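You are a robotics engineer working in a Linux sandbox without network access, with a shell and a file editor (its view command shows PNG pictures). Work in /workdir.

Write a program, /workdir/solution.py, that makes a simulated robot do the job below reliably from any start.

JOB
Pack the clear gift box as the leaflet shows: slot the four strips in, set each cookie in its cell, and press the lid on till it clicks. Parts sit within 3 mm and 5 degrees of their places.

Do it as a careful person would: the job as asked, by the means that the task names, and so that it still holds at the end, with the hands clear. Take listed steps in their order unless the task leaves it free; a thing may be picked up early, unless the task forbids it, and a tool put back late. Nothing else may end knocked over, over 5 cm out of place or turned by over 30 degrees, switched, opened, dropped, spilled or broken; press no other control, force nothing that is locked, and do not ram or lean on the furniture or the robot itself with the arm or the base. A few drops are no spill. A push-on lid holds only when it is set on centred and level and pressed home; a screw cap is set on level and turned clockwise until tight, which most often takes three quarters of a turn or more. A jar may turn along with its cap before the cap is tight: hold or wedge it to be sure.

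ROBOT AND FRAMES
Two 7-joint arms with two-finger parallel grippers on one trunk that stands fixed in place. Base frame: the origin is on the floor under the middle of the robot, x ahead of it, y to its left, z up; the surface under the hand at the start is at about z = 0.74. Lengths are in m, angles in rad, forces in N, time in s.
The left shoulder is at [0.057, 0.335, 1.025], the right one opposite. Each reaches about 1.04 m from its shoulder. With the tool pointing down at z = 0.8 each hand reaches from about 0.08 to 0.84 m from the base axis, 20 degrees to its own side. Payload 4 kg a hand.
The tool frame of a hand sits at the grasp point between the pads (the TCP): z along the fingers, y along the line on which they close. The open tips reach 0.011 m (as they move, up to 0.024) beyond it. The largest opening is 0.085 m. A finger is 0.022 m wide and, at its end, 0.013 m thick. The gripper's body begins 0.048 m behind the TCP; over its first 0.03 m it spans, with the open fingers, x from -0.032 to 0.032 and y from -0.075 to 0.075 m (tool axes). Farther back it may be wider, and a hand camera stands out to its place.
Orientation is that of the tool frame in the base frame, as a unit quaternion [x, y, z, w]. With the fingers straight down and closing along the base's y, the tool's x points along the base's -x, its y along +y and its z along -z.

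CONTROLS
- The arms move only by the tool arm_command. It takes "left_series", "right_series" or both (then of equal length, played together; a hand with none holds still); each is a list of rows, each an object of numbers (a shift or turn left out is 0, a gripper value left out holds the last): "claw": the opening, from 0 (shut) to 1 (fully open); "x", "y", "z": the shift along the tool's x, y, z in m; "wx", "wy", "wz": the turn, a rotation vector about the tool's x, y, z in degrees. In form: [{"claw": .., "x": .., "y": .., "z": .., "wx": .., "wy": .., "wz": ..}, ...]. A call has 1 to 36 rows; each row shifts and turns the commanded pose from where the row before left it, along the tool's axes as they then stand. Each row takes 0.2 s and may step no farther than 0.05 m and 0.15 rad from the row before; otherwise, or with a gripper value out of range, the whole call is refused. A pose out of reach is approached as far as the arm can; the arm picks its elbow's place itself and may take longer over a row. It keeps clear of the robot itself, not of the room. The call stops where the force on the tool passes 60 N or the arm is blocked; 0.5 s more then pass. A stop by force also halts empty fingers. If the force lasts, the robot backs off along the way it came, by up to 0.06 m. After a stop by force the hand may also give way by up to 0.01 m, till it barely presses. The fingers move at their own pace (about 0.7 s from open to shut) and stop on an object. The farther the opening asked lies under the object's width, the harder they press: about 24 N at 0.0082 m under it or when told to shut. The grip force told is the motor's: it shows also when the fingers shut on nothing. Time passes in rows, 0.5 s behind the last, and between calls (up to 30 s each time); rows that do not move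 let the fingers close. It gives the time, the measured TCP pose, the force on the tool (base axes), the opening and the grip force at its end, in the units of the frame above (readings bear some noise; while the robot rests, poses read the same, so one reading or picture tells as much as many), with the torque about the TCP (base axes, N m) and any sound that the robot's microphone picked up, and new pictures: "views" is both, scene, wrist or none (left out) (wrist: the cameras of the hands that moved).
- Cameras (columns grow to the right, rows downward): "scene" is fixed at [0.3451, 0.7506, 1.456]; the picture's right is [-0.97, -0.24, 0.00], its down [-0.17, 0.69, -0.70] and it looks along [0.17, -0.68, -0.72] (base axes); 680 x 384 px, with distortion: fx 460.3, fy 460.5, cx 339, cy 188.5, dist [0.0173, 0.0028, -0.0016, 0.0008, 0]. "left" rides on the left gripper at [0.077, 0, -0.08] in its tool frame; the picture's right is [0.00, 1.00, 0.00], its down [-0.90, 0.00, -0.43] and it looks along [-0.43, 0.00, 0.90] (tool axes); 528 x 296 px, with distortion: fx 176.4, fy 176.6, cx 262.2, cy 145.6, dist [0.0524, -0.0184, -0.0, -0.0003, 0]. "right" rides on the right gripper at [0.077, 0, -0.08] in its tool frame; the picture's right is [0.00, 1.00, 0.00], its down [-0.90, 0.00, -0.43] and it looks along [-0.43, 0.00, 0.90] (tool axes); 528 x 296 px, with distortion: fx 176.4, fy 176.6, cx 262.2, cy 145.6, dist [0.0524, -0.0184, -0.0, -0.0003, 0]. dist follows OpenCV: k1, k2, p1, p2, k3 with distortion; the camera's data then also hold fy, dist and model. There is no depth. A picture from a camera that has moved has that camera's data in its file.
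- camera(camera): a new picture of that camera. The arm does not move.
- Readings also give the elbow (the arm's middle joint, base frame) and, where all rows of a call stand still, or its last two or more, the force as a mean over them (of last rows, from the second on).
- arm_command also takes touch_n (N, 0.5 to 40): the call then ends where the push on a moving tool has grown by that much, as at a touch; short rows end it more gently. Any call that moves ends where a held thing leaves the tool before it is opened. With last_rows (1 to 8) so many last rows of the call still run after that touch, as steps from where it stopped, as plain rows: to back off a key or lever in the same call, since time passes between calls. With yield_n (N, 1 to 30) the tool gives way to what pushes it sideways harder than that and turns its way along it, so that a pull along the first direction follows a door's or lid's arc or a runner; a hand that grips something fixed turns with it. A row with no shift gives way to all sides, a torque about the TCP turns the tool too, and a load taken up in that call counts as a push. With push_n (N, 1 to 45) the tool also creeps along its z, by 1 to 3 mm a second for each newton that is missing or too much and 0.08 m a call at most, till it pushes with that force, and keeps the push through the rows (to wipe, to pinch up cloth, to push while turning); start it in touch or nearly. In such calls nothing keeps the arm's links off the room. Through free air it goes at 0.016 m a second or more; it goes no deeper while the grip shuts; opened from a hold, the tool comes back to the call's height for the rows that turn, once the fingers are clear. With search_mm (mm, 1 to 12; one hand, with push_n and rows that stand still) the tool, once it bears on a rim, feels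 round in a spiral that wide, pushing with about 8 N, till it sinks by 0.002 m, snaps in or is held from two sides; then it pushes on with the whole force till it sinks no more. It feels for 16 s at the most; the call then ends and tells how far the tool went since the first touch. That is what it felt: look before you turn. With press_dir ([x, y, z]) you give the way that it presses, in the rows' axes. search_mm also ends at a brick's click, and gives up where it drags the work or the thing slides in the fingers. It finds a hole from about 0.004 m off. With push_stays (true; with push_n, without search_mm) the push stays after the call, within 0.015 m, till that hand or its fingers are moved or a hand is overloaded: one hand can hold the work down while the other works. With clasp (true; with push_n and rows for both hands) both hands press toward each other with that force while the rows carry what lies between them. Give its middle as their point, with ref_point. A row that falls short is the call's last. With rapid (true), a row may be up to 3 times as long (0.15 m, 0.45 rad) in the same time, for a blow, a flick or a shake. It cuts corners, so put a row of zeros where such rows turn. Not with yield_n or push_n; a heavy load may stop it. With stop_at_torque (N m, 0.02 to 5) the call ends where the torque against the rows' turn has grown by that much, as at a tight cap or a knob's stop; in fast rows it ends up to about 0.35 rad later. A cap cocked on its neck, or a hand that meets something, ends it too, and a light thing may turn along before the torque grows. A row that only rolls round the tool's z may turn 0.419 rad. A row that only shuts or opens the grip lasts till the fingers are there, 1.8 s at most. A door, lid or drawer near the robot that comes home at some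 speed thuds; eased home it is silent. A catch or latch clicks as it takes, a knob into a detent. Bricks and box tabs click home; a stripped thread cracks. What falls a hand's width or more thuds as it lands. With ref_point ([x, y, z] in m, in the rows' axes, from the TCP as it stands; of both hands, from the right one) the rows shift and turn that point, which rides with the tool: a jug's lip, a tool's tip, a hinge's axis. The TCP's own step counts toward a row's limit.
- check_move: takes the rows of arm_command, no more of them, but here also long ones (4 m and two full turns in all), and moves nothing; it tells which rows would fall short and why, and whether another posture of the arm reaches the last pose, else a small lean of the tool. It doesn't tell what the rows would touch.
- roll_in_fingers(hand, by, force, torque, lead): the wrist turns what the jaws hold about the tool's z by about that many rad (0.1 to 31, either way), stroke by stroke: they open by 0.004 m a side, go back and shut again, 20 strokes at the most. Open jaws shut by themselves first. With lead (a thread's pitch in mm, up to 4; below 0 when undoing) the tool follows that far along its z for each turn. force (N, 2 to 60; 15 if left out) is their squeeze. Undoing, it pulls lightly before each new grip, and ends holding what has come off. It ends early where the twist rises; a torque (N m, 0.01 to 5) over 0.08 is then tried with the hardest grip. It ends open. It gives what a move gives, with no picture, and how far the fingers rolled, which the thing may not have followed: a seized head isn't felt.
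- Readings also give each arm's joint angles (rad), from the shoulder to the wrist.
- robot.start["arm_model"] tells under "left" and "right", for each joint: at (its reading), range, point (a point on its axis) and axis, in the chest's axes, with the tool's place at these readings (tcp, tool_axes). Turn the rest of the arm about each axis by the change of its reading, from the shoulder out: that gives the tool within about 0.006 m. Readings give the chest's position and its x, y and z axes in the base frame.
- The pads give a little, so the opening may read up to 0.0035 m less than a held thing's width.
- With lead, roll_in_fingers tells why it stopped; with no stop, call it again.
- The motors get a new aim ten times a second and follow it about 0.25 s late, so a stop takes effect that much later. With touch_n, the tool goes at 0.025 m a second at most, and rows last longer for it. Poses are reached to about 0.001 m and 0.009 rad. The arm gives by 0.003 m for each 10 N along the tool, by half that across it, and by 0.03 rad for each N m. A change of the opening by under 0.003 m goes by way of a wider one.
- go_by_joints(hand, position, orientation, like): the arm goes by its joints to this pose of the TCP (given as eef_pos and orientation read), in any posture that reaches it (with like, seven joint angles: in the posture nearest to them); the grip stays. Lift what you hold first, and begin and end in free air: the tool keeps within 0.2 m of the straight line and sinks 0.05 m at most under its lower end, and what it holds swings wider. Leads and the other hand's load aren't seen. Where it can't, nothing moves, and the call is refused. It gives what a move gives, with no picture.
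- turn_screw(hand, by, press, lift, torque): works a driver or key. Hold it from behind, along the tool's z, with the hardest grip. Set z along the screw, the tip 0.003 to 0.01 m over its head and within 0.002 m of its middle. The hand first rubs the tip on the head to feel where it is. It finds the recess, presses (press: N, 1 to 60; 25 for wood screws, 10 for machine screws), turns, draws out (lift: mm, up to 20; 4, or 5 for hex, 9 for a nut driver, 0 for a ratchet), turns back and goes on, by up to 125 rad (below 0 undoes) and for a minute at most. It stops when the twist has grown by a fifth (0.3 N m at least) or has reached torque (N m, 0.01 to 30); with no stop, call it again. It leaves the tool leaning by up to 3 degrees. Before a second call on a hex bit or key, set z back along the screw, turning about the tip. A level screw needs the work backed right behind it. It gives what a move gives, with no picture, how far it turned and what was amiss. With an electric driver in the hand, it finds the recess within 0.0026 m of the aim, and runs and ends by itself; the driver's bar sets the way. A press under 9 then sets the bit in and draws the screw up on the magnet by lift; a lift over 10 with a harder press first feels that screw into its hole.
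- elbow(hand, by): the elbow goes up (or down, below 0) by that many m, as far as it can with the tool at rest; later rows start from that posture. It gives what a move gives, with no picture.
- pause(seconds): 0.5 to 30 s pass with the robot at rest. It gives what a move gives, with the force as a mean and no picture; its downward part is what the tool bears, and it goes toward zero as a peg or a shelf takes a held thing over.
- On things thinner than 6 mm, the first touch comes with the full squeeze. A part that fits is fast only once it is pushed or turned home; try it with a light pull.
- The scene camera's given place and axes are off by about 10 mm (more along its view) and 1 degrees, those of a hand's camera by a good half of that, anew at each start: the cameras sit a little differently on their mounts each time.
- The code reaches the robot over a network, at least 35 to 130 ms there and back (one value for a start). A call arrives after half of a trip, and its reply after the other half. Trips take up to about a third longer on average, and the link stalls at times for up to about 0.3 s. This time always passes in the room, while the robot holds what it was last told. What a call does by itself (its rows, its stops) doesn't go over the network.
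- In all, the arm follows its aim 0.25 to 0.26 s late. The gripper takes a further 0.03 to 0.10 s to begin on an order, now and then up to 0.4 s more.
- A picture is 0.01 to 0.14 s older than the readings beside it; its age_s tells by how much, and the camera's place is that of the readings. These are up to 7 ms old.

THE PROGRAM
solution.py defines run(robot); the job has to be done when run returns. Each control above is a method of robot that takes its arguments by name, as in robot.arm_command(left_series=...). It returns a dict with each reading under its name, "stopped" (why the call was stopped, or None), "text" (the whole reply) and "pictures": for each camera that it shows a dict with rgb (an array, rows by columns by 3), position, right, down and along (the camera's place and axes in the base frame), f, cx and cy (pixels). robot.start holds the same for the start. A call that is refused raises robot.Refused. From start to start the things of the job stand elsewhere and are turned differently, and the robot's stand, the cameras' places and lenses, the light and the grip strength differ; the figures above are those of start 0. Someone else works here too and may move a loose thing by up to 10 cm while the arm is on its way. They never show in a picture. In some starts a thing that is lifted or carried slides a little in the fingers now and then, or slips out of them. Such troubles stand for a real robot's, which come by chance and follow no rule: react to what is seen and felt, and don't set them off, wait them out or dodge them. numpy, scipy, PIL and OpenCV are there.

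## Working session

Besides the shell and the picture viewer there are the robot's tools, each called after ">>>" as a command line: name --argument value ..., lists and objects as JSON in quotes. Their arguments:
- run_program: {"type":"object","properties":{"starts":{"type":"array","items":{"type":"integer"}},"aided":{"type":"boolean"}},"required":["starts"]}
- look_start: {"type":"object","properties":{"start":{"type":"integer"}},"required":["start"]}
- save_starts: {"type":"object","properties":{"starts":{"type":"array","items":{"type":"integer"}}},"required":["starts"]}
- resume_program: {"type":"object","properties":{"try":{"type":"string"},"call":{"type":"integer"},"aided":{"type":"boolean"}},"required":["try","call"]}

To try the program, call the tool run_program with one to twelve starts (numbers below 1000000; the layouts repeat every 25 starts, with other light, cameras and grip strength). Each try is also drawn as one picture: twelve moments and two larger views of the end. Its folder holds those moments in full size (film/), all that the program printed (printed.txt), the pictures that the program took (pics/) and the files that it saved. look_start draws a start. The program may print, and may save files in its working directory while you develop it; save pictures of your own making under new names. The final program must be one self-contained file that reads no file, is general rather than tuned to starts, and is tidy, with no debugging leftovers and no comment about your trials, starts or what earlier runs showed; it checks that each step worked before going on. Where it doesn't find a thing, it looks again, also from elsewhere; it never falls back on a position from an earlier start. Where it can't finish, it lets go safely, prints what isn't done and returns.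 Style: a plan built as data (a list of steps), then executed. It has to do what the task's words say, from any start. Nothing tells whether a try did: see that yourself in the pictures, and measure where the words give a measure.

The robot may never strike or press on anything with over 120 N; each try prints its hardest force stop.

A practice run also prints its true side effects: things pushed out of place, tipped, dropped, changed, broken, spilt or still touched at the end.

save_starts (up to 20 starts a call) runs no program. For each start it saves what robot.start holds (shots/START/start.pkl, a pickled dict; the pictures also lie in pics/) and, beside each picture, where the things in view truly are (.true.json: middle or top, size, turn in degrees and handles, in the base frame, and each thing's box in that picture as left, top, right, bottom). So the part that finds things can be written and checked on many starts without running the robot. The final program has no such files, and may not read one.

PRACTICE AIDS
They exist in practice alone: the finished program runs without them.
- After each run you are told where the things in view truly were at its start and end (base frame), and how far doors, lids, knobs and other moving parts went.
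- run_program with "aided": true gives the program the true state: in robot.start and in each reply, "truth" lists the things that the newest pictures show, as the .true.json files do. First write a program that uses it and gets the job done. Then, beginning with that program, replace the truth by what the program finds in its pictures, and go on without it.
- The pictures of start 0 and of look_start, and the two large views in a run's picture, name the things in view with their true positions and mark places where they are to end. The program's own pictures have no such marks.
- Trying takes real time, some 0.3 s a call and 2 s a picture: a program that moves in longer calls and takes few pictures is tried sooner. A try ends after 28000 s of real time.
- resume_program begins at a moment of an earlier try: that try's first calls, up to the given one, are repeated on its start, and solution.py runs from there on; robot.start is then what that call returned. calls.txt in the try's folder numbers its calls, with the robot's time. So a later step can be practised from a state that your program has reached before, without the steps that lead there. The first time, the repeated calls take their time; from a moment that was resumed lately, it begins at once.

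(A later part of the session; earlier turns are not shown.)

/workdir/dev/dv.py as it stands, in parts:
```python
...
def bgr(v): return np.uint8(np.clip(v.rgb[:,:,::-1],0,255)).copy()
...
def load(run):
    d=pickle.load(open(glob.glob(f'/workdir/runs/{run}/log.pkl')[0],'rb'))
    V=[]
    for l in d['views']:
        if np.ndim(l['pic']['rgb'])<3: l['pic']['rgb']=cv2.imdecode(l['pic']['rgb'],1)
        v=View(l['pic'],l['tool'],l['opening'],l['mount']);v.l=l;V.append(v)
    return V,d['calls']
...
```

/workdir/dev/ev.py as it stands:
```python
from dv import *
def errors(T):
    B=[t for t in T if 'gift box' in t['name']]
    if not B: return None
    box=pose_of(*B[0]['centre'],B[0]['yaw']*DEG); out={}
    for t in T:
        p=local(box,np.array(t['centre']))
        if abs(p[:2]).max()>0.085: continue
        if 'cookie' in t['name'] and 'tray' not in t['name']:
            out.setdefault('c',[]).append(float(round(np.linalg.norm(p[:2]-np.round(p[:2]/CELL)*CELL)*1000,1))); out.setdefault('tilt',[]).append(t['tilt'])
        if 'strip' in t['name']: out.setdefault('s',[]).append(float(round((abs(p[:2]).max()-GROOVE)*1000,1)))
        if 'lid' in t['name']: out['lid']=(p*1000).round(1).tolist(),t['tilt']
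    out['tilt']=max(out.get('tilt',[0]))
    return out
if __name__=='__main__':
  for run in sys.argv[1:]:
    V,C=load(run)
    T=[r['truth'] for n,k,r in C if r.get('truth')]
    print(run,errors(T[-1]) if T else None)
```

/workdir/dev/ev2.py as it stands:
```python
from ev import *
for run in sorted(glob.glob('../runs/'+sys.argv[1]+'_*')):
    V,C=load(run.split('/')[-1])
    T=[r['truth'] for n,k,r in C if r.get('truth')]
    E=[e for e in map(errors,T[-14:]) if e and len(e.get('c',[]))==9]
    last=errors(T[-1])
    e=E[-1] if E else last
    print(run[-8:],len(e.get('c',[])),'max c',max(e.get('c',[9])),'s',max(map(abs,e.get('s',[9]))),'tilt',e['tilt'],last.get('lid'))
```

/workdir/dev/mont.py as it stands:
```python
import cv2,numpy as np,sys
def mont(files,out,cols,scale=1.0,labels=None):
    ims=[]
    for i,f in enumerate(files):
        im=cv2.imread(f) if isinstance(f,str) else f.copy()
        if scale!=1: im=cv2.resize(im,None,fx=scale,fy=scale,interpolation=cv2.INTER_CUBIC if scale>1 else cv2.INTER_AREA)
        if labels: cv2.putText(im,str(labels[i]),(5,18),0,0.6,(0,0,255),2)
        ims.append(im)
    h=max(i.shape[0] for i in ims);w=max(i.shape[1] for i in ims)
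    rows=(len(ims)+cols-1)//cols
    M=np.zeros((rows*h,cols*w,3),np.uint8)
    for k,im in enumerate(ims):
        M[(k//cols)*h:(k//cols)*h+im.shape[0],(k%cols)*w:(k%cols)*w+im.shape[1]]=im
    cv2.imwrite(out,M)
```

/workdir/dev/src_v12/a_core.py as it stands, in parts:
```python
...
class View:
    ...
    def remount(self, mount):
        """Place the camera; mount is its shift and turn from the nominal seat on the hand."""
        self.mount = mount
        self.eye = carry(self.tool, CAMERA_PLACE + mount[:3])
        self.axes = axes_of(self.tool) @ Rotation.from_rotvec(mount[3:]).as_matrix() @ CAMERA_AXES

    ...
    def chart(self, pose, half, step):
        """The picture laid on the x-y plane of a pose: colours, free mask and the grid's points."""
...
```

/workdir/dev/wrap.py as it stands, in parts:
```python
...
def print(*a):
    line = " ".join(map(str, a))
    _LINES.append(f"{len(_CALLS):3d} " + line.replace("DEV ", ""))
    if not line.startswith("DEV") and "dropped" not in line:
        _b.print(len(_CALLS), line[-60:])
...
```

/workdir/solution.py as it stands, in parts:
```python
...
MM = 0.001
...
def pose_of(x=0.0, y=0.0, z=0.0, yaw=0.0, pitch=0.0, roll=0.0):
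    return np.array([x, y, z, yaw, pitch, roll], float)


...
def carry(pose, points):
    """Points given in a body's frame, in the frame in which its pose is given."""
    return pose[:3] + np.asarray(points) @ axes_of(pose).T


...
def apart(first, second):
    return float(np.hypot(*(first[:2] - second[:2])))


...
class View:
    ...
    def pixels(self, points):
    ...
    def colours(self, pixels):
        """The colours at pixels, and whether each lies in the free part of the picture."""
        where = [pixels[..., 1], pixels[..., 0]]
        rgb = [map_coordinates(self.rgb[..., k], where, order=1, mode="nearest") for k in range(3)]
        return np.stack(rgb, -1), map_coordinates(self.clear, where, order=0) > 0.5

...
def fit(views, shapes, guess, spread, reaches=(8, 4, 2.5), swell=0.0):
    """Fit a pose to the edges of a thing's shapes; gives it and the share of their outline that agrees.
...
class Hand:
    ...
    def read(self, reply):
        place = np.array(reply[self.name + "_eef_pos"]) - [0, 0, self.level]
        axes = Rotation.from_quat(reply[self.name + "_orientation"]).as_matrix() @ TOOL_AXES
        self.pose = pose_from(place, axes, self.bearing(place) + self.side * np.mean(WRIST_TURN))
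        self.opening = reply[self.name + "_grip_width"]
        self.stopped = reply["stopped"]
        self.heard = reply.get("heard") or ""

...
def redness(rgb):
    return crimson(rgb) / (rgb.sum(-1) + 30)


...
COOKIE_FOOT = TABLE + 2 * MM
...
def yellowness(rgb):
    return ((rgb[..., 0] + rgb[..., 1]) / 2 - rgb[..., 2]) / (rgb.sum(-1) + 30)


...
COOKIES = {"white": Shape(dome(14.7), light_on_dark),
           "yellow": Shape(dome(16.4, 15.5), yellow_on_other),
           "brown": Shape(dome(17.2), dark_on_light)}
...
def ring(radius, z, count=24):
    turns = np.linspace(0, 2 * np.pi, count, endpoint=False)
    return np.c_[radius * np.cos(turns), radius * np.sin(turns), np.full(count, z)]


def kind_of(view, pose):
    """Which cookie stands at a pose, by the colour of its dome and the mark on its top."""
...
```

>>> save_starts --starts '[230,231,232,233,234,235,236,237,238,239,240,241,242,243,244,245,246,247,248,249]'

```text
shots/230: start.pkl, 
shots/231: start.pkl, 
shots/232: start.pkl, pics/000_scene.true.json, pics/000_right.true.json, pics/000_left.true.json
shots/233: start.pkl, pics/000_scene.true.json, pics/000_right.true.json, pics/000_left.true.json
shots/234: start.pkl, pics/000_scene.true.json, pics/000_right.true.json, pics/000_left.true.json
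shots/235: start.pkl, pics/000_scene.true.json, pics/000_right.true.json, pics/000_left.true.json
shots/236: start.pkl, pics/000_scene.true.json, pics/000_right.true.json, pics/000_left.true.json
shots/237: start.pkl, pics/000_scene.true.json, pics/000_right.true.json, pics/000_left.true.json
shots/238: start.pkl, pics/000_scene.true.json, pics/000_right.true.json, pics/000_left.true.json
shots/239: start.pkl, 
shots/240: start.pkl, pics/000_scene.true.json, pics/000_right.true.json, pics/000_left.true.json
shots/241: start.pkl, pics/000_scene.true.json, pics/000_right.true.json, pics/000_left.true.json
shots/242: start.pkl, pics/000_scene.true.json, pics/000_right.true.json, pics/000_left.true.json
shots/243: start.pkl, pics/000_scene.true.json, pics/000_right.true.json, pics/000_left.true.json
shots/244: start.pkl, pics/000_scene.true.json, pics/000_right.true.json, pics/000_left.true.json
shots/245: start.pkl, pics/000_scene.true.json, pics/000_right.true.json, pics/000_left.true.json
shots/246: start.pkl, pics/000_scene.true.json, pics/000_right.true.json, pics/000_left.true.json
shots/247: start.pkl, pics/000_scene.true.json, pics/000_right.true.json, pics/000_left.true.json
shots/248: start.pkl, 
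shots/249: start.pkl, 
```

>>> save_starts --starts '[250,251,252,253,254,255,256,257,258,259,260,261,262,263,264,265,266,267,268,269]'

```text
shots/250: start.pkl, pics/000_scene.true.json, pics/000_right.true.json, pics/000_left.true.json
shots/251: start.pkl, pics/000_scene.true.json, pics/000_right.true.json, pics/000_left.true.json
shots/252: start.pkl, pics/000_scene.true.json, pics/000_right.true.json, pics/000_left.true.json
shots/253: start.pkl, 
shots/254: start.pkl, pics/000_scene.true.json, pics/000_right.true.json, pics/000_left.true.json
shots/255: start.pkl, 
shots/256: start.pkl, 
shots/257: start.pkl, pics/000_scene.true.json, pics/000_right.true.json, pics/000_left.true.json
shots/258: start.pkl, pics/000_scene.true.json, pics/000_right.true.json, pics/000_left.true.json
shots/259: start.pkl, pics/000_scene.true.json, pics/000_right.true.json, pics/000_left.true.json
shots/260: start.pkl, pics/000_scene.true.json, pics/000_right.true.json, pics/000_left.true.json
shots/261: start.pkl, pics/000_scene.true.json, pics/000_right.true.json, pics/000_left.true.json
shots/262: start.pkl, pics/000_scene.true.json, pics/000_right.true.json, pics/000_left.true.json
shots/263: start.pkl, pics/000_scene.true.json, pics/000_right.true.json, pics/000_left.true.json
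shots/264: start.pkl, 
shots/265: start.pkl, pics/000_scene.true.json, pics/000_right.true.json, pics/000_left.true.json
shots/266: start.pkl, pics/000_scene.true.json, pics/000_right.true.json, pics/000_left.true.json
shots/267: start.pkl, pics/000_scene.true.json, pics/000_right.true.json, pics/000_left.true.json
shots/268: start.pkl, pics/000_scene.true.json, pics/000_right.true.json, pics/000_left.true.json
shots/269: start.pkl, pics/000_scene.true.json, pics/000_right.true.json, pics/000_left.true.json
```

>>> save_starts --starts '[270,271,272,273,274,275,276,277,278,279,280,281,282,283,284,285,286,287,288,289]'

```text
shots/270: start.pkl, pics/000_scene.true.json, pics/000_right.true.json, pics/000_left.true.json
shots/271: start.pkl, pics/000_scene.true.json, pics/000_right.true.json, pics/000_left.true.json
shots/272: start.pkl, pics/000_scene.true.json, pics/000_right.true.json, pics/000_left.true.json
shots/273: start.pkl, 
shots/274: start.pkl, 
shots/275: start.pkl, pics/000_scene.true.json, pics/000_right.true.json, pics/000_left.true.json
shots/276: start.pkl, pics/000_scene.true.json, pics/000_right.true.json, pics/000_left.true.json
shots/277: start.pkl, pics/000_scene.true.json, pics/000_right.true.json, pics/000_left.true.json
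shots/278: start.pkl, 
shots/279: start.pkl, pics/000_scene.true.json, pics/000_right.true.json, pics/000_left.true.json
shots/280: start.pkl, 
shots/281: start.pkl, 
shots/282: start.pkl, pics/000_scene.true.json, pics/000_right.true.json, pics/000_left.true.json
shots/283: start.pkl, pics/000_scene.true.json, pics/000_right.true.json, pics/000_left.true.json
shots/284: start.pkl, pics/000_scene.true.json, pics/000_right.true.json, pics/000_left.true.json
shots/285: start.pkl, pics/000_scene.true.json, pics/000_right.true.json, pics/000_left.true.json
shots/286: start.pkl, pics/000_scene.true.json, pics/000_right.true.json, pics/000_left.true.json
shots/287: start.pkl, pics/000_scene.true.json, pics/000_right.true.json, pics/000_left.true.json
shots/288: start.pkl, pics/000_scene.true.json, pics/000_right.true.json, pics/000_left.true.json
shots/289: start.pkl, 
```

```bash
cd /workdir/dev; cat > expo.py <<'EOF'
import cv2,glob,numpy as np
def table(f):
    im=cv2.imread(f)[...,::-1].astype(np.float32); b=cv2.blur(im,(5,5))
    g=(b[...,1]-(b[...,0]+b[...,2])/2)/(b.sum(-1)+30)
    m=g>max(np.percentile(g,90)*0.7,0.015)
    hp=(im-cv2.blur(im,(3,3)))[cv2.erode(np.uint8(m),np.ones((9,9)))>0]
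    return np.r_[np.median(im[m],0),1.48*np.median(abs(hp)) if len(hp) else 0]
R=[]
for d in sorted(glob.glob('/workdir/shots/*')):
    s=int(d.split('/')[-1])
    if s<170: continue
    R.append((s,table(d+'/pics/000_left.png'),table(d+'/pics/000_right.png')))
for k,n in ((1,'left'),(2,'right')):
    for name,key in (('G',lambda t:t[1]),('R/B',lambda t:t[0]/t[2]),('G/RB',lambda t:2*t[1]/(t[0]+t[2])),('grain',lambda t:t[3]/t[1]*100)):
        S=sorted(R,key=lambda r:key(r[k]))
        print(n,name,'median %.2f'%key(S[len(S)//2][k]),'low',[(r[0],round(float(key(r[k])),2)) for r in S[:3]],'high',[(r[0],round(float(key(r[k])),2)) for r in S[-4:]])
print(table('/workdir/runs/045_start513/pics/067_left.png'))
EOF
python expo.py
```

```text
left G median 143.00 low [(262, 108.0), (221, 118.0), (271, 120.0)] high [(214, 181.0), (204, 182.0), (250, 185.0), (172, 192.0)]
left R/B median 0.98 low [(180, 0.83), (260, 0.83), (230, 0.86)] high [(246, 1.13), (211, 1.14), (268, 1.17), (198, 1.18)]
left G/RB median 1.15 low [(231, 1.11), (265, 1.11), (220, 1.11)] high [(199, 1.19), (261, 1.19), (181, 1.19), (175, 1.19)]
left grain median 0.49 low [(279, 0.38), (274, 0.38), (220, 0.39)] high [(198, 0.66), (234, 0.66), (262, 0.76), (228, 0.76)]
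right G median 142.00 low [(199, 108.0), (198, 110.0), (179, 112.0)] high [(202, 177.0), (232, 179.0), (279, 181.0), (264, 191.0)]
right R/B median 0.99 low [(242, 0.85), (220, 0.87), (286, 0.87)] high [(213, 1.12), (211, 1.12), (266, 1.14), (278, 1.26)]
right G/RB median 1.16 low [(217, 1.11), (196, 1.11), (194, 1.12)] high [(282, 1.2), (199, 1.2), (192, 1.2), (254, 1.21)]
right grain median 0.55 low [(264, 0.43), (251, 0.44), (244, 0.45)] high [(262, 0.7), (222, 0.71), (263, 0.71), (199, 0.76)]
[212.        242.        218.          0.9866742]
```

```bash
cd /workdir/dev; cmp ../solution.py final_v12.py && echo "solution.py = clean v12"; diff -r src src_v12; ls ../runs | tail -3; cat src/*.py wrap.py > ../solution.py; python -c "import ast;ast.parse(open('../solution.py').read())" && echo dev build ok
```

```text
solution.py = clean v12
diff -r src/b_box.py src_v12/b_box.py
83c83
<                          reaches=(45, 30, 18, 9, 4, 2.5), swell=1.3)
---
>                          reaches=(45, 30, 18, 9, 4, 2.5))
045_start522
045_start523
046_start513
dev build ok
```

>>> run_program --starts '[172,250,262,264,279,199,198,278,180,242,231,268]' --aided true

```text
start 172: the program ran to its end; ended at 669 s after 297 calls; force stops 0; side effects: none; picture: runs/053_start172/film.png
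truly, at the start (base frame, m): clear gift box middle [0.44, -0.021, 0.758], turned -165.0 degrees; red divider strip middle [0.567, 0.073, 0.76], turned -90.0 degrees; red divider strip middle [0.6, 0.073, 0.76], turned -90.0 degrees; red divider strip middle [0.633, 0.073, 0.76], turned -90.0 degrees; red divider strip middle [0.666, 0.073, 0.76], turned -90.0 degrees; white sugar cookie middle [0.636, -0.216, 0.757], turned 135.0 degrees; yellow pineapple cookie middle [0.401, -0.318, 0.753], turned 129.0 degrees; yellow pineapple cookie middle [0.382, -0.232, 0.757], turned 106.0 degrees; yellow pineapple cookie middle [0.558, -0.245, 0.757], turned -55.0 degrees; yellow pineapple cookie middle [0.735, -0.327, 0.753], turned 23.0 degrees; brown cocoa cookie middle [0.32, -0.292, 0.753], turned -167.0 degrees; brown cocoa cookie middle [0.654, -0.332, 0.753], turned -43.0 degrees; brown cocoa cookie middle [0.497, -0.213, 0.757], turned -79.0 degrees; brown cocoa cookie middle [0.521, -0.339, 0.753], turned 99.0 degrees; clear square lid middle [0.41, 0.194, 0.76], turned -96.0 degrees; wooden strip rack middle [0.616, 0.073, 0.749], turned -90.0 degrees
truly, at the end (base frame, m): clear gift box middle [0.413, -0.007, 0.758], turned -166.0 degrees; red divider strip middle [0.388, -0.014, 0.756], turned -76.0 degrees; red divider strip middle [0.439, -0.001, 0.756], turned -76.0 degrees; red divider strip middle [0.406, 0.018, 0.756], turned -166.0 degrees; red divider strip middle [0.42, -0.033, 0.756], turned -166.0 degrees; white sugar cookie middle [0.413, -0.007, 0.757], turned 141.0 degrees; yellow pineapple cookie middle [0.426, -0.058, 0.757], turned 150.0 degrees; yellow pineapple cookie middle [0.361, -0.019, 0.757], turned 152.0 degrees; yellow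 pineapple cookie middle [0.4, 0.045, 0.757], turned -58.0 degrees; yellow pineapple cookie middle [0.465, 0.007, 0.757], turned 6.0 degrees; brown cocoa cookie middle [0.349, 0.031, 0.757], turned -167.0 degrees; brown cocoa cookie middle [0.452, 0.058, 0.757], turned -39.0 degrees; brown cocoa cookie middle [0.477, -0.045, 0.757], turned -80.0 degrees; brown cocoa cookie middle [0.375, -0.071, 0.757], turned 100.0 degrees; clear square lid middle [0.413, -0.007, 0.787], turned -76.0 degrees; yellow fluted disc middle [0.397, -0.431, 0.761], turned -90.0 degrees
24 e the right camera on the box: the views of the box disagree
297 The box is packed and shut.

start 250: the program ran to its end; ended at 654 s after 287 calls; force stops 0; side effects: none; picture: runs/053_start250/film.png
truly, at the start (base frame, m): clear gift box middle [0.453, 0.119, 0.758], turned -87.0 degrees; red divider strip middle [0.632, 0.225, 0.76], turned -72.0 degrees; red divider strip middle [0.664, 0.235, 0.76], turned -72.0 degrees; red divider strip middle [0.695, 0.245, 0.76], turned -72.0 degrees; red divider strip middle [0.727, 0.255, 0.76], turned -72.0 degrees; white sugar cookie middle [0.371, -0.147, 0.753], turned -7.0 degrees; yellow pineapple cookie middle [0.556, -0.184, 0.753], turned 94.0 degrees; yellow pineapple cookie middle [0.568, -0.008, 0.757], turned -157.0 degrees; yellow pineapple cookie middle [0.686, 0.074, 0.753], turned -41.0 degrees; yellow pineapple cookie middle [0.622, 0.092, 0.753], turned 75.0 degrees; brown cocoa cookie middle [0.447, -0.039, 0.757], turned 90.0 degrees; brown cocoa cookie middle [0.435, -0.188, 0.753], turned -86.0 degrees; brown cocoa cookie middle [0.692, -0.021, 0.757], turned 144.0 degrees; brown cocoa cookie middle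 [0.78, -0.119, 0.753], turned -171.0 degrees; clear square lid middle [0.495, 0.342, 0.76], turned 2.0 degrees; long cookie tray middle [0.558, -0.057, 0.744], turned -90.0 degrees
truly, at the end (base frame, m): clear gift box middle [0.455, 0.119, 0.758], turned -87.0 degrees; red divider strip middle [0.429, 0.117, 0.756], turned -87.0 degrees; red divider strip middle [0.482, 0.12, 0.756], turned -87.0 degrees; red divider strip middle [0.453, 0.145, 0.756], turned 3.0 degrees; red divider strip middle [0.457, 0.092, 0.756], turned 3.0 degrees; white sugar cookie middle [0.455, 0.119, 0.757], turned -9.0 degrees; yellow pineapple cookie middle [0.452, 0.172, 0.757], turned 178.0 degrees; yellow pineapple cookie middle [0.508, 0.122, 0.757], turned -163.0 degrees; yellow pineapple cookie middle [0.402, 0.116, 0.757], turned -40.0 degrees; yellow pineapple cookie middle [0.459, 0.067, 0.757], turned 126.0 degrees; brown cocoa cookie middle [0.511, 0.069, 0.757], turned 84.0 degrees; brown cocoa cookie middle [0.405, 0.063, 0.757], turned -91.0 degrees; brown cocoa cookie middle [0.505, 0.176, 0.757], turned 145.0 degrees; brown cocoa cookie middle [0.399, 0.169, 0.757], turned -163.0 degrees; clear square lid middle [0.455, 0.119, 0.787], turned 3.0 degrees; green dotted ring middle [0.447, -0.453, 0.765], turned -90.0 degrees
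202 cell (1, 1): the brown cookie is no longer where it was seen
287 The box is packed and shut.

start 262: the program ran to its end; ended at 650 s after 285 calls; force stops 0; side effects: none; picture: runs/053_start262/film.png
truly, at the start (base frame, m): clear gift box middle [0.364, 0.137, 0.758], turned -91.0 degrees; red divider strip middle [0.503, 0.21, 0.76], turned -93.0 degrees; red divider strip middle [0.536, 0.208, 0.76], turned -93.0 degrees; red divider strip middle [0.569, 0.206, 0.76], turned -93.0 degrees; red divider strip middle [0.602, 0.205, 0.76], turned -93.0 degrees; white sugar cookie middle [0.578, 0.035, 0.753], turned 36.0 degrees; yellow pineapple cookie middle [0.277, -0.083, 0.753], turned -114.0 degrees; yellow pineapple cookie middle [0.463, -0.152, 0.753], turned -174.0 degrees; yellow pineapple cookie middle [0.364, -0.079, 0.757], turned -62.0 degrees; yellow pineapple cookie middle [0.501, 0.062, 0.753], turned -55.0 degrees; brown cocoa cookie middle [0.527, -0.195, 0.753], turned 105.0 degrees; brown cocoa cookie middle [0.519, -0.03, 0.757], turned -95.0 degrees; brown cocoa cookie middle [0.328, -0.017, 0.757], turned 121.0 degrees; brown cocoa cookie middle [0.56, 0.093, 0.753], turned 90.0 degrees; clear square lid middle [0.37, 0.409, 0.76], turned 167.0 degrees; long cookie tray middle [0.458, -0.057, 0.744], turned -90.0 degrees
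truly, at the end (base frame, m): clear gift box middle [0.364, 0.136, 0.758], turned -91.0 degrees; red divider strip middle [0.337, 0.136, 0.756], turned -91.0 degrees; red divider strip middle [0.39, 0.135, 0.756], turned -91.0 degrees; red divider strip middle [0.365, 0.162, 0.756], turned 179.0 degrees; red divider strip middle [0.363, 0.109, 0.756], turned 179.0 degrees; white sugar cookie middle [0.364, 0.136, 0.757], turned 42.0 degrees; yellow pineapple cookie middle [0.365, 0.189, 0.757], turned -38.0 degrees; yellow pineapple cookie middle [0.364, 0.082, 0.757], turned -169.0 degrees; yellow pineapple cookie middle [0.417, 0.135, 0.757], turned -114.0 degrees; yellow pineapple cookie middle [0.311, 0.137, 0.757], turned -66.0 degrees; brown cocoa cookie middle [0.416, 0.083, 0.757], turned 100.0 degrees; brown cocoa cookie middle [0.311, 0.188, 0.757], turned -87.0 degrees; brown cocoa cookie middle [0.418, 0.187, 0.757], turned 121.0 degrees; brown cocoa cookie middle [0.311, 0.083, 0.757], turned 82.0 degrees; clear square lid middle [0.364, 0.136, 0.787], turned 179.0 degrees; green dotted ring middle [0.347, -0.453, 0.765], turned -90.0 degrees
285 The box is packed and shut.

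start 264: the program ran to its end; ended at 631 s after 289 calls; force stops 0; side effects: none; picture: runs/053_start264/film.png
truly, at the start (base frame, m): 
truly, at the end (base frame, m): clear gift box middle [0.47, 0.027, 0.758], turned -93.0 degrees; red divider strip middle [0.443, 0.028, 0.756], turned -93.0 degrees; red divider strip middle [0.496, 0.025, 0.756], turned -93.0 degrees; red divider strip middle [0.471, 0.053, 0.756], turned -3.0 degrees; red divider strip middle [0.468, 0.0, 0.756], turned -3.0 degrees; white sugar cookie middle [0.471, 0.027, 0.757], turned -136.0 degrees; yellow pineapple cookie middle [0.417, 0.029, 0.757], turned 3.0 degrees; yellow pineapple cookie middle [0.467, -0.026, 0.757], turned -174.0 degrees; yellow pineapple cookie middle [0.523, 0.024, 0.757], turned 136.0 degrees; yellow pineapple cookie middle [0.473, 0.08, 0.757], turned 34.0 degrees; brown cocoa cookie middle [0.412, -0.023, 0.757], turned 83.0 degrees; brown cocoa cookie middle [0.52, -0.028, 0.757], turned -18.0 degrees; brown cocoa cookie middle [0.527, 0.077, 0.757], turned -162.0 degrees; brown cocoa cookie middle [0.42, 0.084, 0.757], turned 138.0 degrees; clear square lid middle [0.47, 0.027, 0.787], turned 87.0 degrees; yellow fluted disc middle [0.447, -0.467, 0.761], turned -90.0 degrees
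216 in cell (-1, 1): the brown cookie is not between the fingers
289 The box is packed and shut.

start 279: the program ran to its end; ended at 652 s after 300 calls; force stops 0; side effects: none; picture: runs/053_start279/film.png
truly, at the start (base frame, m): clear gift box middle [0.373, 0.056, 0.758], turned -113.0 degrees; red divider strip middle [0.528, 0.182, 0.76], turned -108.0 degrees; red divider strip middle [0.56, 0.172, 0.76], turned -108.0 degrees; red divider strip middle [0.591, 0.162, 0.76], turned -108.0 degrees; red divider strip middle [0.623, 0.152, 0.76], turned -108.0 degrees; white sugar cookie middle [0.262, -0.09, 0.753], turned -108.0 degrees; yellow pineapple cookie middle [0.548, -0.202, 0.757], turned 31.0 degrees; yellow pineapple cookie middle [0.462, -0.18, 0.757], turned 98.0 degrees; yellow pineapple cookie middle [0.725, -0.188, 0.753], turned 96.0 degrees; yellow pineapple cookie middle [0.577, 0.019, 0.753], turned 135.0 degrees; brown cocoa cookie middle [0.395, -0.122, 0.757], turned 66.0 degrees; brown cocoa cookie middle [0.346, -0.272, 0.753], turned 109.0 degrees; brown cocoa cookie middle [0.65, -0.011, 0.753], turned 125.0 degrees; brown cocoa cookie middle [0.437, -0.272, 0.753], turned -68.0 degrees; clear square lid middle [0.38, 0.274, 0.76], turned 175.0 degrees; wooden strip rack middle [0.575, 0.167, 0.749], turned -108.0 degrees
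truly, at the end (base frame, m): clear gift box middle [0.374, 0.057, 0.758], turned -112.0 degrees; red divider strip middle [0.35, 0.067, 0.756], turned -112.0 degrees; red divider strip middle [0.399, 0.047, 0.756], turned -112.0 degrees; red divider strip middle [0.384, 0.081, 0.756], turned -22.0 degrees; red divider strip middle [0.365, 0.032, 0.756], turned -22.0 degrees; yellow pineapple cookie middle [0.324, 0.077, 0.757], turned 32.0 degrees; yellow pineapple cookie middle [0.422, 0.037, 0.757], turned 116.0 degrees; yellow pineapple cookie middle [0.353, 0.009, 0.757], turned 100.0 degrees; yellow pineapple cookie middle [0.394, 0.106, 0.757], turned 32.0 degrees; brown cocoa cookie middle [0.346, 0.125, 0.757], turned 72.0 degrees; brown cocoa cookie middle [0.442, 0.087, 0.757], turned 107.0 degrees; brown cocoa cookie middle [0.305, 0.027, 0.757], turned 125.0 degrees; brown cocoa cookie middle [0.402, -0.013, 0.757], turned -64.0 degrees; clear square lid middle [0.374, 0.057, 0.787], turned 158.0 degrees; yellow fluted disc middle [0.347, -0.467, 0.761], turned -90.0 degrees; yellow fluted disc middle [0.433, -0.467, 0.761], turned -90.0 degrees
235 ell (-1, 1): the brown cookie is no longer where it was seen
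300 The box is packed and shut.

start 199: the program ran to its end; ended at 637 s after 285 calls; force stops 0; side effects: none; picture: runs/053_start199/film.png
truly, at the start (base frame, m): 
truly, at the end (base frame, m): clear gift box middle [0.465, 0.071, 0.758], turned -98.0 degrees; red divider strip middle [0.491, 0.067, 0.756], turned -98.0 degrees; red divider strip middle [0.438, 0.074, 0.756], turned -98.0 degrees; red divider strip middle [0.468, 0.096, 0.756], turned 172.0 degrees; red divider strip middle [0.461, 0.044, 0.756], turned 172.0 degrees; white sugar cookie middle [0.465, 0.07, 0.757], turned 132.0 degrees; yellow pineapple cookie middle [0.458, 0.018, 0.757], turned 142.0 degrees; yellow pineapple cookie middle [0.472, 0.122, 0.757], turned 148.0 degrees; yellow pineapple cookie middle [0.518, 0.063, 0.757], turned 131.0 degrees; yellow pineapple cookie middle [0.412, 0.079, 0.757], turned 93.0 degrees; brown cocoa cookie middle [0.404, 0.025, 0.757], turned 80.0 degrees; brown cocoa cookie middle [0.51, 0.011, 0.757], turned -104.0 degrees; brown cocoa cookie middle [0.42, 0.131, 0.757], turned 89.0 degrees; brown cocoa cookie middle [0.524, 0.116, 0.757], turned -24.0 degrees; clear square lid middle [0.465, 0.071, 0.787], turned -98.0 degrees; yellow fluted disc middle [0.447, -0.467, 0.761], turned -90.0 degrees
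285 The box is packed and shut.

start 198: the program ran to its end; ended at 627 s after 284 calls; force stops 0; side effects: none; picture: runs/053_start198/film.png
truly, at the start (base frame, m): 
truly, at the end (base frame, m): clear gift box middle [0.417, 0.123, 0.758], turned -93.0 degrees; red divider strip middle [0.391, 0.125, 0.756], turned -93.0 degrees; red divider strip middle [0.443, 0.122, 0.756], turned -93.0 degrees; red divider strip middle [0.418, 0.15, 0.756], turned 177.0 degrees; red divider strip middle [0.415, 0.097, 0.756], turned 177.0 degrees; white sugar cookie middle [0.418, 0.123, 0.757], turned -87.0 degrees; yellow pineapple cookie middle [0.471, 0.121, 0.757], turned 157.0 degrees; yellow pineapple cookie middle [0.415, 0.071, 0.757], turned 41.0 degrees; yellow pineapple cookie middle [0.419, 0.177, 0.757], turned -145.0 degrees; yellow pineapple cookie middle [0.364, 0.127, 0.757], turned 94.0 degrees; brown cocoa cookie middle [0.473, 0.172, 0.757], turned 14.0 degrees; brown cocoa cookie middle [0.366, 0.18, 0.757], turned -55.0 degrees; brown cocoa cookie middle [0.36, 0.074, 0.757], turned -116.0 degrees; brown cocoa cookie middle [0.468, 0.067, 0.757], turned -30.0 degrees; clear square lid middle [0.417, 0.123, 0.787], turned 177.0 degrees; green dotted ring middle [0.397, -0.453, 0.765], turned -90.0 degrees
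246 ng left the tool; the commanded pose is now the measured one
284 The box is packed and shut.

start 278: the program ran to its end; ended at 999 s after 356 calls; force stops 0; side effects: none; picture: runs/053_start278/film.png
truly, at the start (base frame, m): 
truly, at the end (base frame, m): 
162 set a white cookie in cell (0, 0): no white cookie was found
209 set a white cookie in cell (0, 0): no white cookie was found
256 set a white cookie in cell (0, 0): no white cookie was found
301 set a white cookie in cell (0, 0): no white cookie was found
355 set a white cookie in cell (0, 0): no white cookie was found
356 (-1, -1); check all cookies; press the lid on; check the lid

start 180: the program ran to its end; ended at 647 s after 299 calls; force stops 0; side effects: none; picture: runs/053_start180/film.png
truly, at the start (base frame, m): 
truly, at the end (base frame, m): clear gift box middle [0.391, 0.117, 0.758], turned -92.0 degrees; red divider strip middle [0.365, 0.118, 0.756], turned -92.0 degrees; red divider strip middle [0.418, 0.116, 0.756], turned -92.0 degrees; red divider strip middle [0.392, 0.144, 0.756], turned -2.0 degrees; red divider strip middle [0.39, 0.09, 0.756], turned 178.0 degrees; white sugar cookie middle [0.393, 0.116, 0.757], turned 143.0 degrees; yellow pineapple cookie middle [0.444, 0.116, 0.757], turned 106.0 degrees; yellow pineapple cookie middle [0.337, 0.119, 0.757], turned -96.0 degrees; yellow pineapple cookie middle [0.393, 0.171, 0.757], turned -74.0 degrees; yellow pineapple cookie middle [0.389, 0.064, 0.757], turned -148.0 degrees; brown cocoa cookie middle [0.443, 0.062, 0.757], turned 104.0 degrees; brown cocoa cookie middle [0.339, 0.171, 0.757], turned -141.0 degrees; brown cocoa cookie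 middle [0.336, 0.066, 0.757], turned 12.0 degrees; brown cocoa cookie middle [0.446, 0.168, 0.757], turned 105.0 degrees; clear square lid middle [0.391, 0.117, 0.787], turned -92.0 degrees; green dotted ring middle [0.347, -0.503, 0.765], turned -90.0 degrees
24 e the right camera on the box: the views of the box disagree
299 The box is packed and shut.

start 242: the program ran to its end; ended at 693 s after 313 calls; force stops 0; side effects: none; picture: runs/053_start242/film.png
truly, at the start (base frame, m): clear gift box middle [0.548, 0.077, 0.758], turned 177.0 degrees; red divider strip middle [0.675, 0.171, 0.76], turned -86.0 degrees; red divider strip middle [0.708, 0.173, 0.76], turned -86.0 degrees; red divider strip middle [0.741, 0.176, 0.76], turned -86.0 degrees; red divider strip middle [0.774, 0.178, 0.76], turned -86.0 degrees; white sugar cookie middle [0.495, -0.192, 0.757], turned -77.0 degrees; yellow pineapple cookie middle [0.611, -0.119, 0.757], turned 19.0 degrees; yellow pineapple cookie middle [0.417, -0.198, 0.753], turned 86.0 degrees; yellow pineapple cookie middle [0.666, -0.289, 0.753], turned 88.0 degrees; yellow pineapple cookie middle [0.509, -0.295, 0.753], turned 90.0 degrees; brown cocoa cookie middle [0.607, -0.193, 0.757], turned -32.0 degrees; brown cocoa cookie middle [0.829, -0.21, 0.753], turned 157.0 degrees; brown cocoa cookie middle [0.774, 0.015, 0.753], turned -33.0 degrees; brown cocoa cookie middle [0.675, -0.035, 0.753], turned -21.0 degrees; clear square lid middle [0.526, 0.294, 0.76], turned -120.0 degrees; yellow fluted disc middle [0.497, -0.381, 0.761], turned -90.0 degrees
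truly, at the end (base frame, m): 
130 cell (0, 0): the white cookie is no longer where it was seen
294 ng left the tool; the commanded pose is now the measured one
313 The box is packed and shut.

start 231: the program ran to its end; ended at 649 s after 291 calls; force stops 0; side effects: none; picture: runs/053_start231/film.png
truly, at the start (base frame, m): 
truly, at the end (base frame, m): clear gift box middle [0.41, 0.021, 0.758], turned -94.0 degrees; red divider strip middle [0.383, 0.023, 0.756], turned -94.0 degrees; red divider strip middle [0.436, 0.019, 0.756], turned -94.0 degrees; red divider strip middle [0.411, 0.047, 0.756], turned 176.0 degrees; red divider strip middle [0.408, -0.005, 0.756], turned 176.0 degrees; yellow pineapple cookie middle [0.357, 0.024, 0.757], turned -109.0 degrees; yellow pineapple cookie middle [0.464, 0.017, 0.757], turned 82.0 degrees; yellow pineapple cookie middle [0.407, -0.032, 0.757], turned -65.0 degrees; yellow pineapple cookie middle [0.413, 0.074, 0.757], turned 22.0 degrees; brown cocoa cookie middle [0.36, 0.078, 0.757], turned 90.0 degrees; brown cocoa cookie middle [0.467, 0.071, 0.757], turned -10.0 degrees; brown cocoa cookie middle [0.354, -0.028, 0.757], turned -127.0 degrees; brown cocoa cookie middle [0.46, -0.034, 0.757], turned -6.0 degrees; clear square lid middle [0.41, 0.021, 0.787], turned -94.0 degrees; yellow fluted disc middle [0.397, -0.467, 0.761], turned -90.0 degrees; yellow fluted disc middle [0.397, -0.381, 0.761], turned -90.0 degrees
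190 ll (0, -1): the yellow cookie is no longer where it was seen
291 The box is packed and shut.

start 268: the program ran to its end; ended at 617 s after 273 calls; force stops 0; side effects: none; picture: runs/053_start268/film.png
truly, at the start (base frame, m): clear gift box middle [0.375, 0.081, 0.758], turned -94.0 degrees; red divider strip middle [0.522, 0.186, 0.76], turned -66.0 degrees; red divider strip middle [0.552, 0.2, 0.76], turned -66.0 degrees; red divider strip middle [0.583, 0.213, 0.76], turned -66.0 degrees; red divider strip middle [0.613, 0.227, 0.76], turned -66.0 degrees; white sugar cookie middle [0.525, -0.229, 0.753], turned 33.0 degrees; yellow pineapple cookie middle [0.352, -0.217, 0.753], turned 161.0 degrees; yellow pineapple cookie middle [0.416, -0.055, 0.757], turned -57.0 degrees; yellow pineapple cookie middle [0.329, -0.136, 0.757], turned 45.0 degrees; yellow pineapple cookie middle [0.535, 0.026, 0.753], turned 70.0 degrees; brown cocoa cookie middle [0.403, -0.142, 0.757], turned -54.0 degrees; brown cocoa cookie middle [0.343, -0.064, 0.757], turned -62.0 degrees; brown cocoa cookie middle [0.613, -0.257, 0.753], turned -106.0 degrees; brown cocoa cookie middle [0.521, -0.131, 0.757], turned 61.0 degrees; clear square lid middle [0.353, 0.31, 0.76], turned -169.0 degrees; white guide ring middle [0.519, -0.331, 0.761], turned -90.0 degrees
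truly, at the end (base frame, m): clear gift box middle [0.376, 0.082, 0.758], turned -94.0 degrees; red divider strip middle [0.35, 0.083, 0.756], turned -94.0 degrees; red divider strip middle [0.403, 0.08, 0.756], turned -94.0 degrees; red divider strip middle [0.378, 0.108, 0.756], turned -4.0 degrees; red divider strip middle [0.375, 0.055, 0.756], turned -4.0 degrees; white sugar cookie middle [0.376, 0.082, 0.757], turned 34.0 degrees; yellow pineapple cookie middle [0.429, 0.077, 0.757], turned -150.0 degrees; yellow pineapple cookie middle [0.323, 0.086, 0.757], turned -58.0 degrees; yellow pineapple cookie middle [0.381, 0.134, 0.757], turned 47.0 degrees; yellow pineapple cookie middle [0.372, 0.029, 0.757], turned -23.0 degrees; brown cocoa cookie middle [0.326, 0.139, 0.757], turned -55.0 degrees; brown cocoa cookie middle [0.433, 0.13, 0.757], turned -55.0 degrees; brown cocoa cookie middle [0.319, 0.032, 0.757], turned -110.0 degrees; brown cocoa cookie middle [0.426, 0.025, 0.757], turned 62.0 degrees; clear square lid middle [0.376, 0.082, 0.787], turned 176.0 degrees; green dotted ring middle [0.347, -0.503, 0.765], turned -90.0 degrees
273 The box is packed and shut.
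```

```bash
cd /workdir/dev; cp final_v12.py ../solution.py; python ev2.py 053; cat ../runs/053_start*/dev.txt | grep pressed | awk '{print $3}' | sort -n | tr '\n' ' '; echo; cat > w278.py <<'EOF'
from dv import *
V,C=load('053_start278')
W=[t for n,k,r in C for t in (r.get('truth') or []) if 'white sugar' in t['name']]
c=np.array(W[-1]['centre']); print(c); pose=pose_of(*c[:2],COOKIE_FOOT)
ims=[]
for v in V:
    if v.l['n']>110 and v.l['n']<165 and apart(v.eye,c)<0.22:
        flank,free=v.colours(v.pixels(carry(pose,ring(10*MM,22*MM)))); fl=np.median(flank,0)
        p,a=fit([v],[COOKIES['white']],pose,[0.004,0.004,0,0,0,0],(3,2.5),swell=1.3)
        print(v.l['n'],v.l['hand'],round(apart(v.eye,c),3),fl.round(),'yel %.3f red %.3f free %.1f agree %.2f'%(yellowness(fl),redness(fl),free.mean(),a),kind_of(v,p))
        ims.append(bgr(v))
cv2.imwrite('m1.png',np.hstack(ims[:2]))
EOF
python w278.py
```

```text
start172 9 max c 1.1 s 0.6 tilt 0 ([0.0, 0.0, 29.0], 0)
start180 9 max c 2.2 s 0.6 tilt 0 ([0.0, 0.0, 29.0], 0)
start198 9 max c 1.7 s 0.6 tilt 0 ([0.0, 0.0, 29.0], 0)
start199 9 max c 1.8 s 1.4 tilt 0 ([0.0, 0.0, 29.0], 0)
start231 9 max c 2.0 s 0.6 tilt 0 ([0.0, 0.0, 29.0], 0)
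start242 9 max c 1.4 s 0.5 tilt 0 ([0.0, 0.0, 29.0], 0)
start250 9 max c 1.7 s 0.5 tilt 0 ([0.0, 0.0, 29.0], 0)
start262 9 max c 2.3 s 0.6 tilt 0 ([0.0, 0.0, 29.0], 0)
start264 9 max c 2.0 s 0.6 tilt 0 ([0.0, 0.0, 29.0], 0)
start268 9 max c 1.7 s 0.6 tilt 0 ([0.0, 0.0, 29.0], 0)
start278 0 max c 9 s 0.9 tilt 0 None
start279 9 max c 2.0 s 0.6 tilt 0 ([0.0, 0.0, 29.0], 0)
-0.5 -0.3 -0.2 -0.2 -0.1 -0.1 -0.1 -0.1 -0.0 0.0 0.0 0.1 0.2 0.3 0.3 0.3 0.4 0.4 0.4 0.5 0.5 0.5 0.5 0.5 0.5 0.6 0.6 0.6 0.6 0.6 0.6 0.6 0.6 0.7 0.7 0.7 0.8 0.8 0.8 0.8 0.8 0.9 0.9 0.9 0.9 0.9 1.0 1.0 
[ 0.825 -0.093  0.753]
124 right 0.195 [242. 214. 178.] yel 0.076 red -0.013 free 1.0 agree 0.89 white
126 right 0.004 [210. 181. 147.] yel 0.085 red -0.009 free 1.0 agree 1.00 None
128 right 0.004 [205. 175. 141.] yel 0.088 red -0.008 free 1.0 agree 1.00 None
130 right 0.003 [242. 209. 172.] yel 0.083 red -0.007 free 1.0 agree 1.00 None
148 right 0.182 [233. 206. 168.] yel 0.081 red -0.018 free 0.7 agree 0.86 None
154 right 0.106 [239. 206. 168.] yel 0.085 red -0.008 free 1.0 agree 0.98 None
```

View /workdir/dev/m1.png

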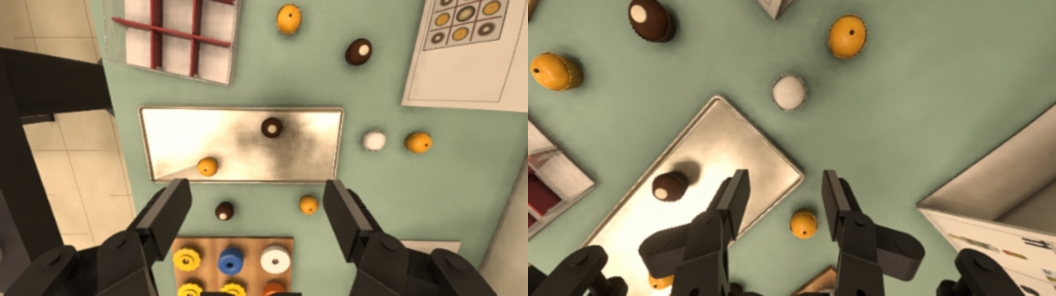

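```bash
cd /workdir/dev; cat > wb.py <<'EOF'
from dv import *
import glob,re
runs=[r.split('/')[-1] for r in sorted(glob.glob('/workdir/runs/04[236]_start*')+glob.glob('/workdir/runs/053_start*'))]
out=[]
for run in runs:
    V,C=load(run)
    txt=open(f'/workdir/runs/{run}/dev.txt').read()
    for hand in ('left','right'):
        vs=[v for v in V if v.l['hand']==hand and v.l['where'][-1]=='calibrate'][-7:]
        m=re.findall(r'calib '+hand+r' \[([^\]]*)\] \[([^\]]*)\]',txt)[-1]; box=np.array(m[0].split(),float)*MM; mount=np.array(m[1].split(),float)*MM
        fl=[]
        for v in vs:
            v.remount(mount); rgb,free,_=v.chart(box,0.06,0.005); fl.append(np.median(rgb[free],0))
        cols={k:[] for k in COOKIES}
        for v in V:
            if v.l['hand']!=hand or v.l['n']<45: continue
            for t in v.l['truth'] or []:
                k=t['name'].split()[0]
                if k in cols and 'cookie' in t['name'] and apart(np.array(t['centre']),v.eye)<0.1 and t['centre'][2]<0.76 and v.eye[2]>0.9 and 'lid' not in ' '.join(v.l['where']):
                    p=pose_of(*t['centre'][:2],t['centre'][2]-0.013)
                    c,free=v.colours(v.pixels(carry(p,ring(10*MM,22*MM))))
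                    if free.mean()>0.8: cols[k].append(np.median(c,0))
        out.append((run[-3:],hand[0],np.array(fl),{k:np.array(c) for k,c in cols.items()}))
pickle.dump(out,open('wb.pkl','wb'))
EOF
python wb.py; cat > wb2.py <<'EOF'
from dv import *
out=pickle.load(open('wb.pkl','rb'))
F=np.array([np.median(o[2],0) for o in out]); ch=F/F.mean(1,keepdims=True)
typ=np.median(ch,0); print('typical floor',typ,'sd',ch.std(0),'max level',np.sort(F.max(1))[-8:])
for kind in COOKIES:
    for name,fn in (('yellowness',yellowness),('redness',redness)):
        a=np.concatenate([fn(o[3][kind]) for o in out if len(o[3][kind])])
        b=np.concatenate([fn(o[3][kind]*typ/c) for o,c in zip(out,ch) if len(o[3][kind])])
        print(kind,name,len(a),'raw',np.percentile(a,[0,1,50,99,100]).round(3),'balanced',np.percentile(b,[0,1,50,99,100]).round(3))
for o,F1,c in zip(out,F,ch):
    if abs(c-typ).max()>0.07 or F1.max()>245: print(o[0],o[1],F1.round(),(typ/c).round(3),[round(float(np.median(yellowness(o[3]['white']*g))),3) for g in (1,typ/c)] if len(o[3]['white']) else '')
EOF
python wb2.py
```

```text
typical floor [1.0441 1.0084 0.9495] sd [0.0409 0.0096 0.0392] max level [237.8841 240.9647 241.6716 242.1637 242.6307 248.4927 254.4146 254.6852]
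white yellowness 580 raw [-0.022 -0.019  0.028  0.072  0.074] balanced [0.014 0.024 0.031 0.039 0.042]
white redness 580 raw [-0.036 -0.033 -0.014  0.     0.012] balanced [-0.024 -0.02  -0.011 -0.007 -0.005]
yellow yellowness 1872 raw [0.261 0.276 0.312 0.346 0.357] balanced [0.262 0.285 0.315 0.334 0.342]
yellow redness 1872 raw [-0.256 -0.179 -0.114 -0.065 -0.04 ] balanced [-0.247 -0.158 -0.112 -0.081 -0.067]
brown yellowness 1031 raw [0.099 0.114 0.163 0.206 0.216] balanced [0.108 0.134 0.165 0.188 0.198]
brown redness 1031 raw [-0.006  0.005  0.043  0.075  0.091] balanced [0.003 0.016 0.045 0.059 0.062]
114 r [168. 152. 131.] [0.933 0.996 1.093] [0.07, 0.033]
153 l [217. 227. 238.] [1.094 1.009 0.907] [-0.02, 0.026]
115 l [204. 178. 154.] [0.913 1.011 1.105] 
513 l [255. 255. 255.] [1.044 1.008 0.949] [0.001, 0.026]
172 l [254. 249. 238.] [1.015 1.    0.986] 
180 l [177. 182. 185.] [1.07  1.006 0.93 ] 
198 l [206. 177. 156.] [0.91  1.024 1.094] [0.071, 0.034]
242 r [212. 227. 225.] [1.091 0.983 0.934] [-0.002, 0.03]
264 r [248. 229. 209.] [0.962 1.007 1.04 ] [0.048, 0.031]
268 l [243. 213. 189.] [0.926 1.016 1.079] 
278 r [242. 207. 173.] [0.894 1.011 1.137] 
```

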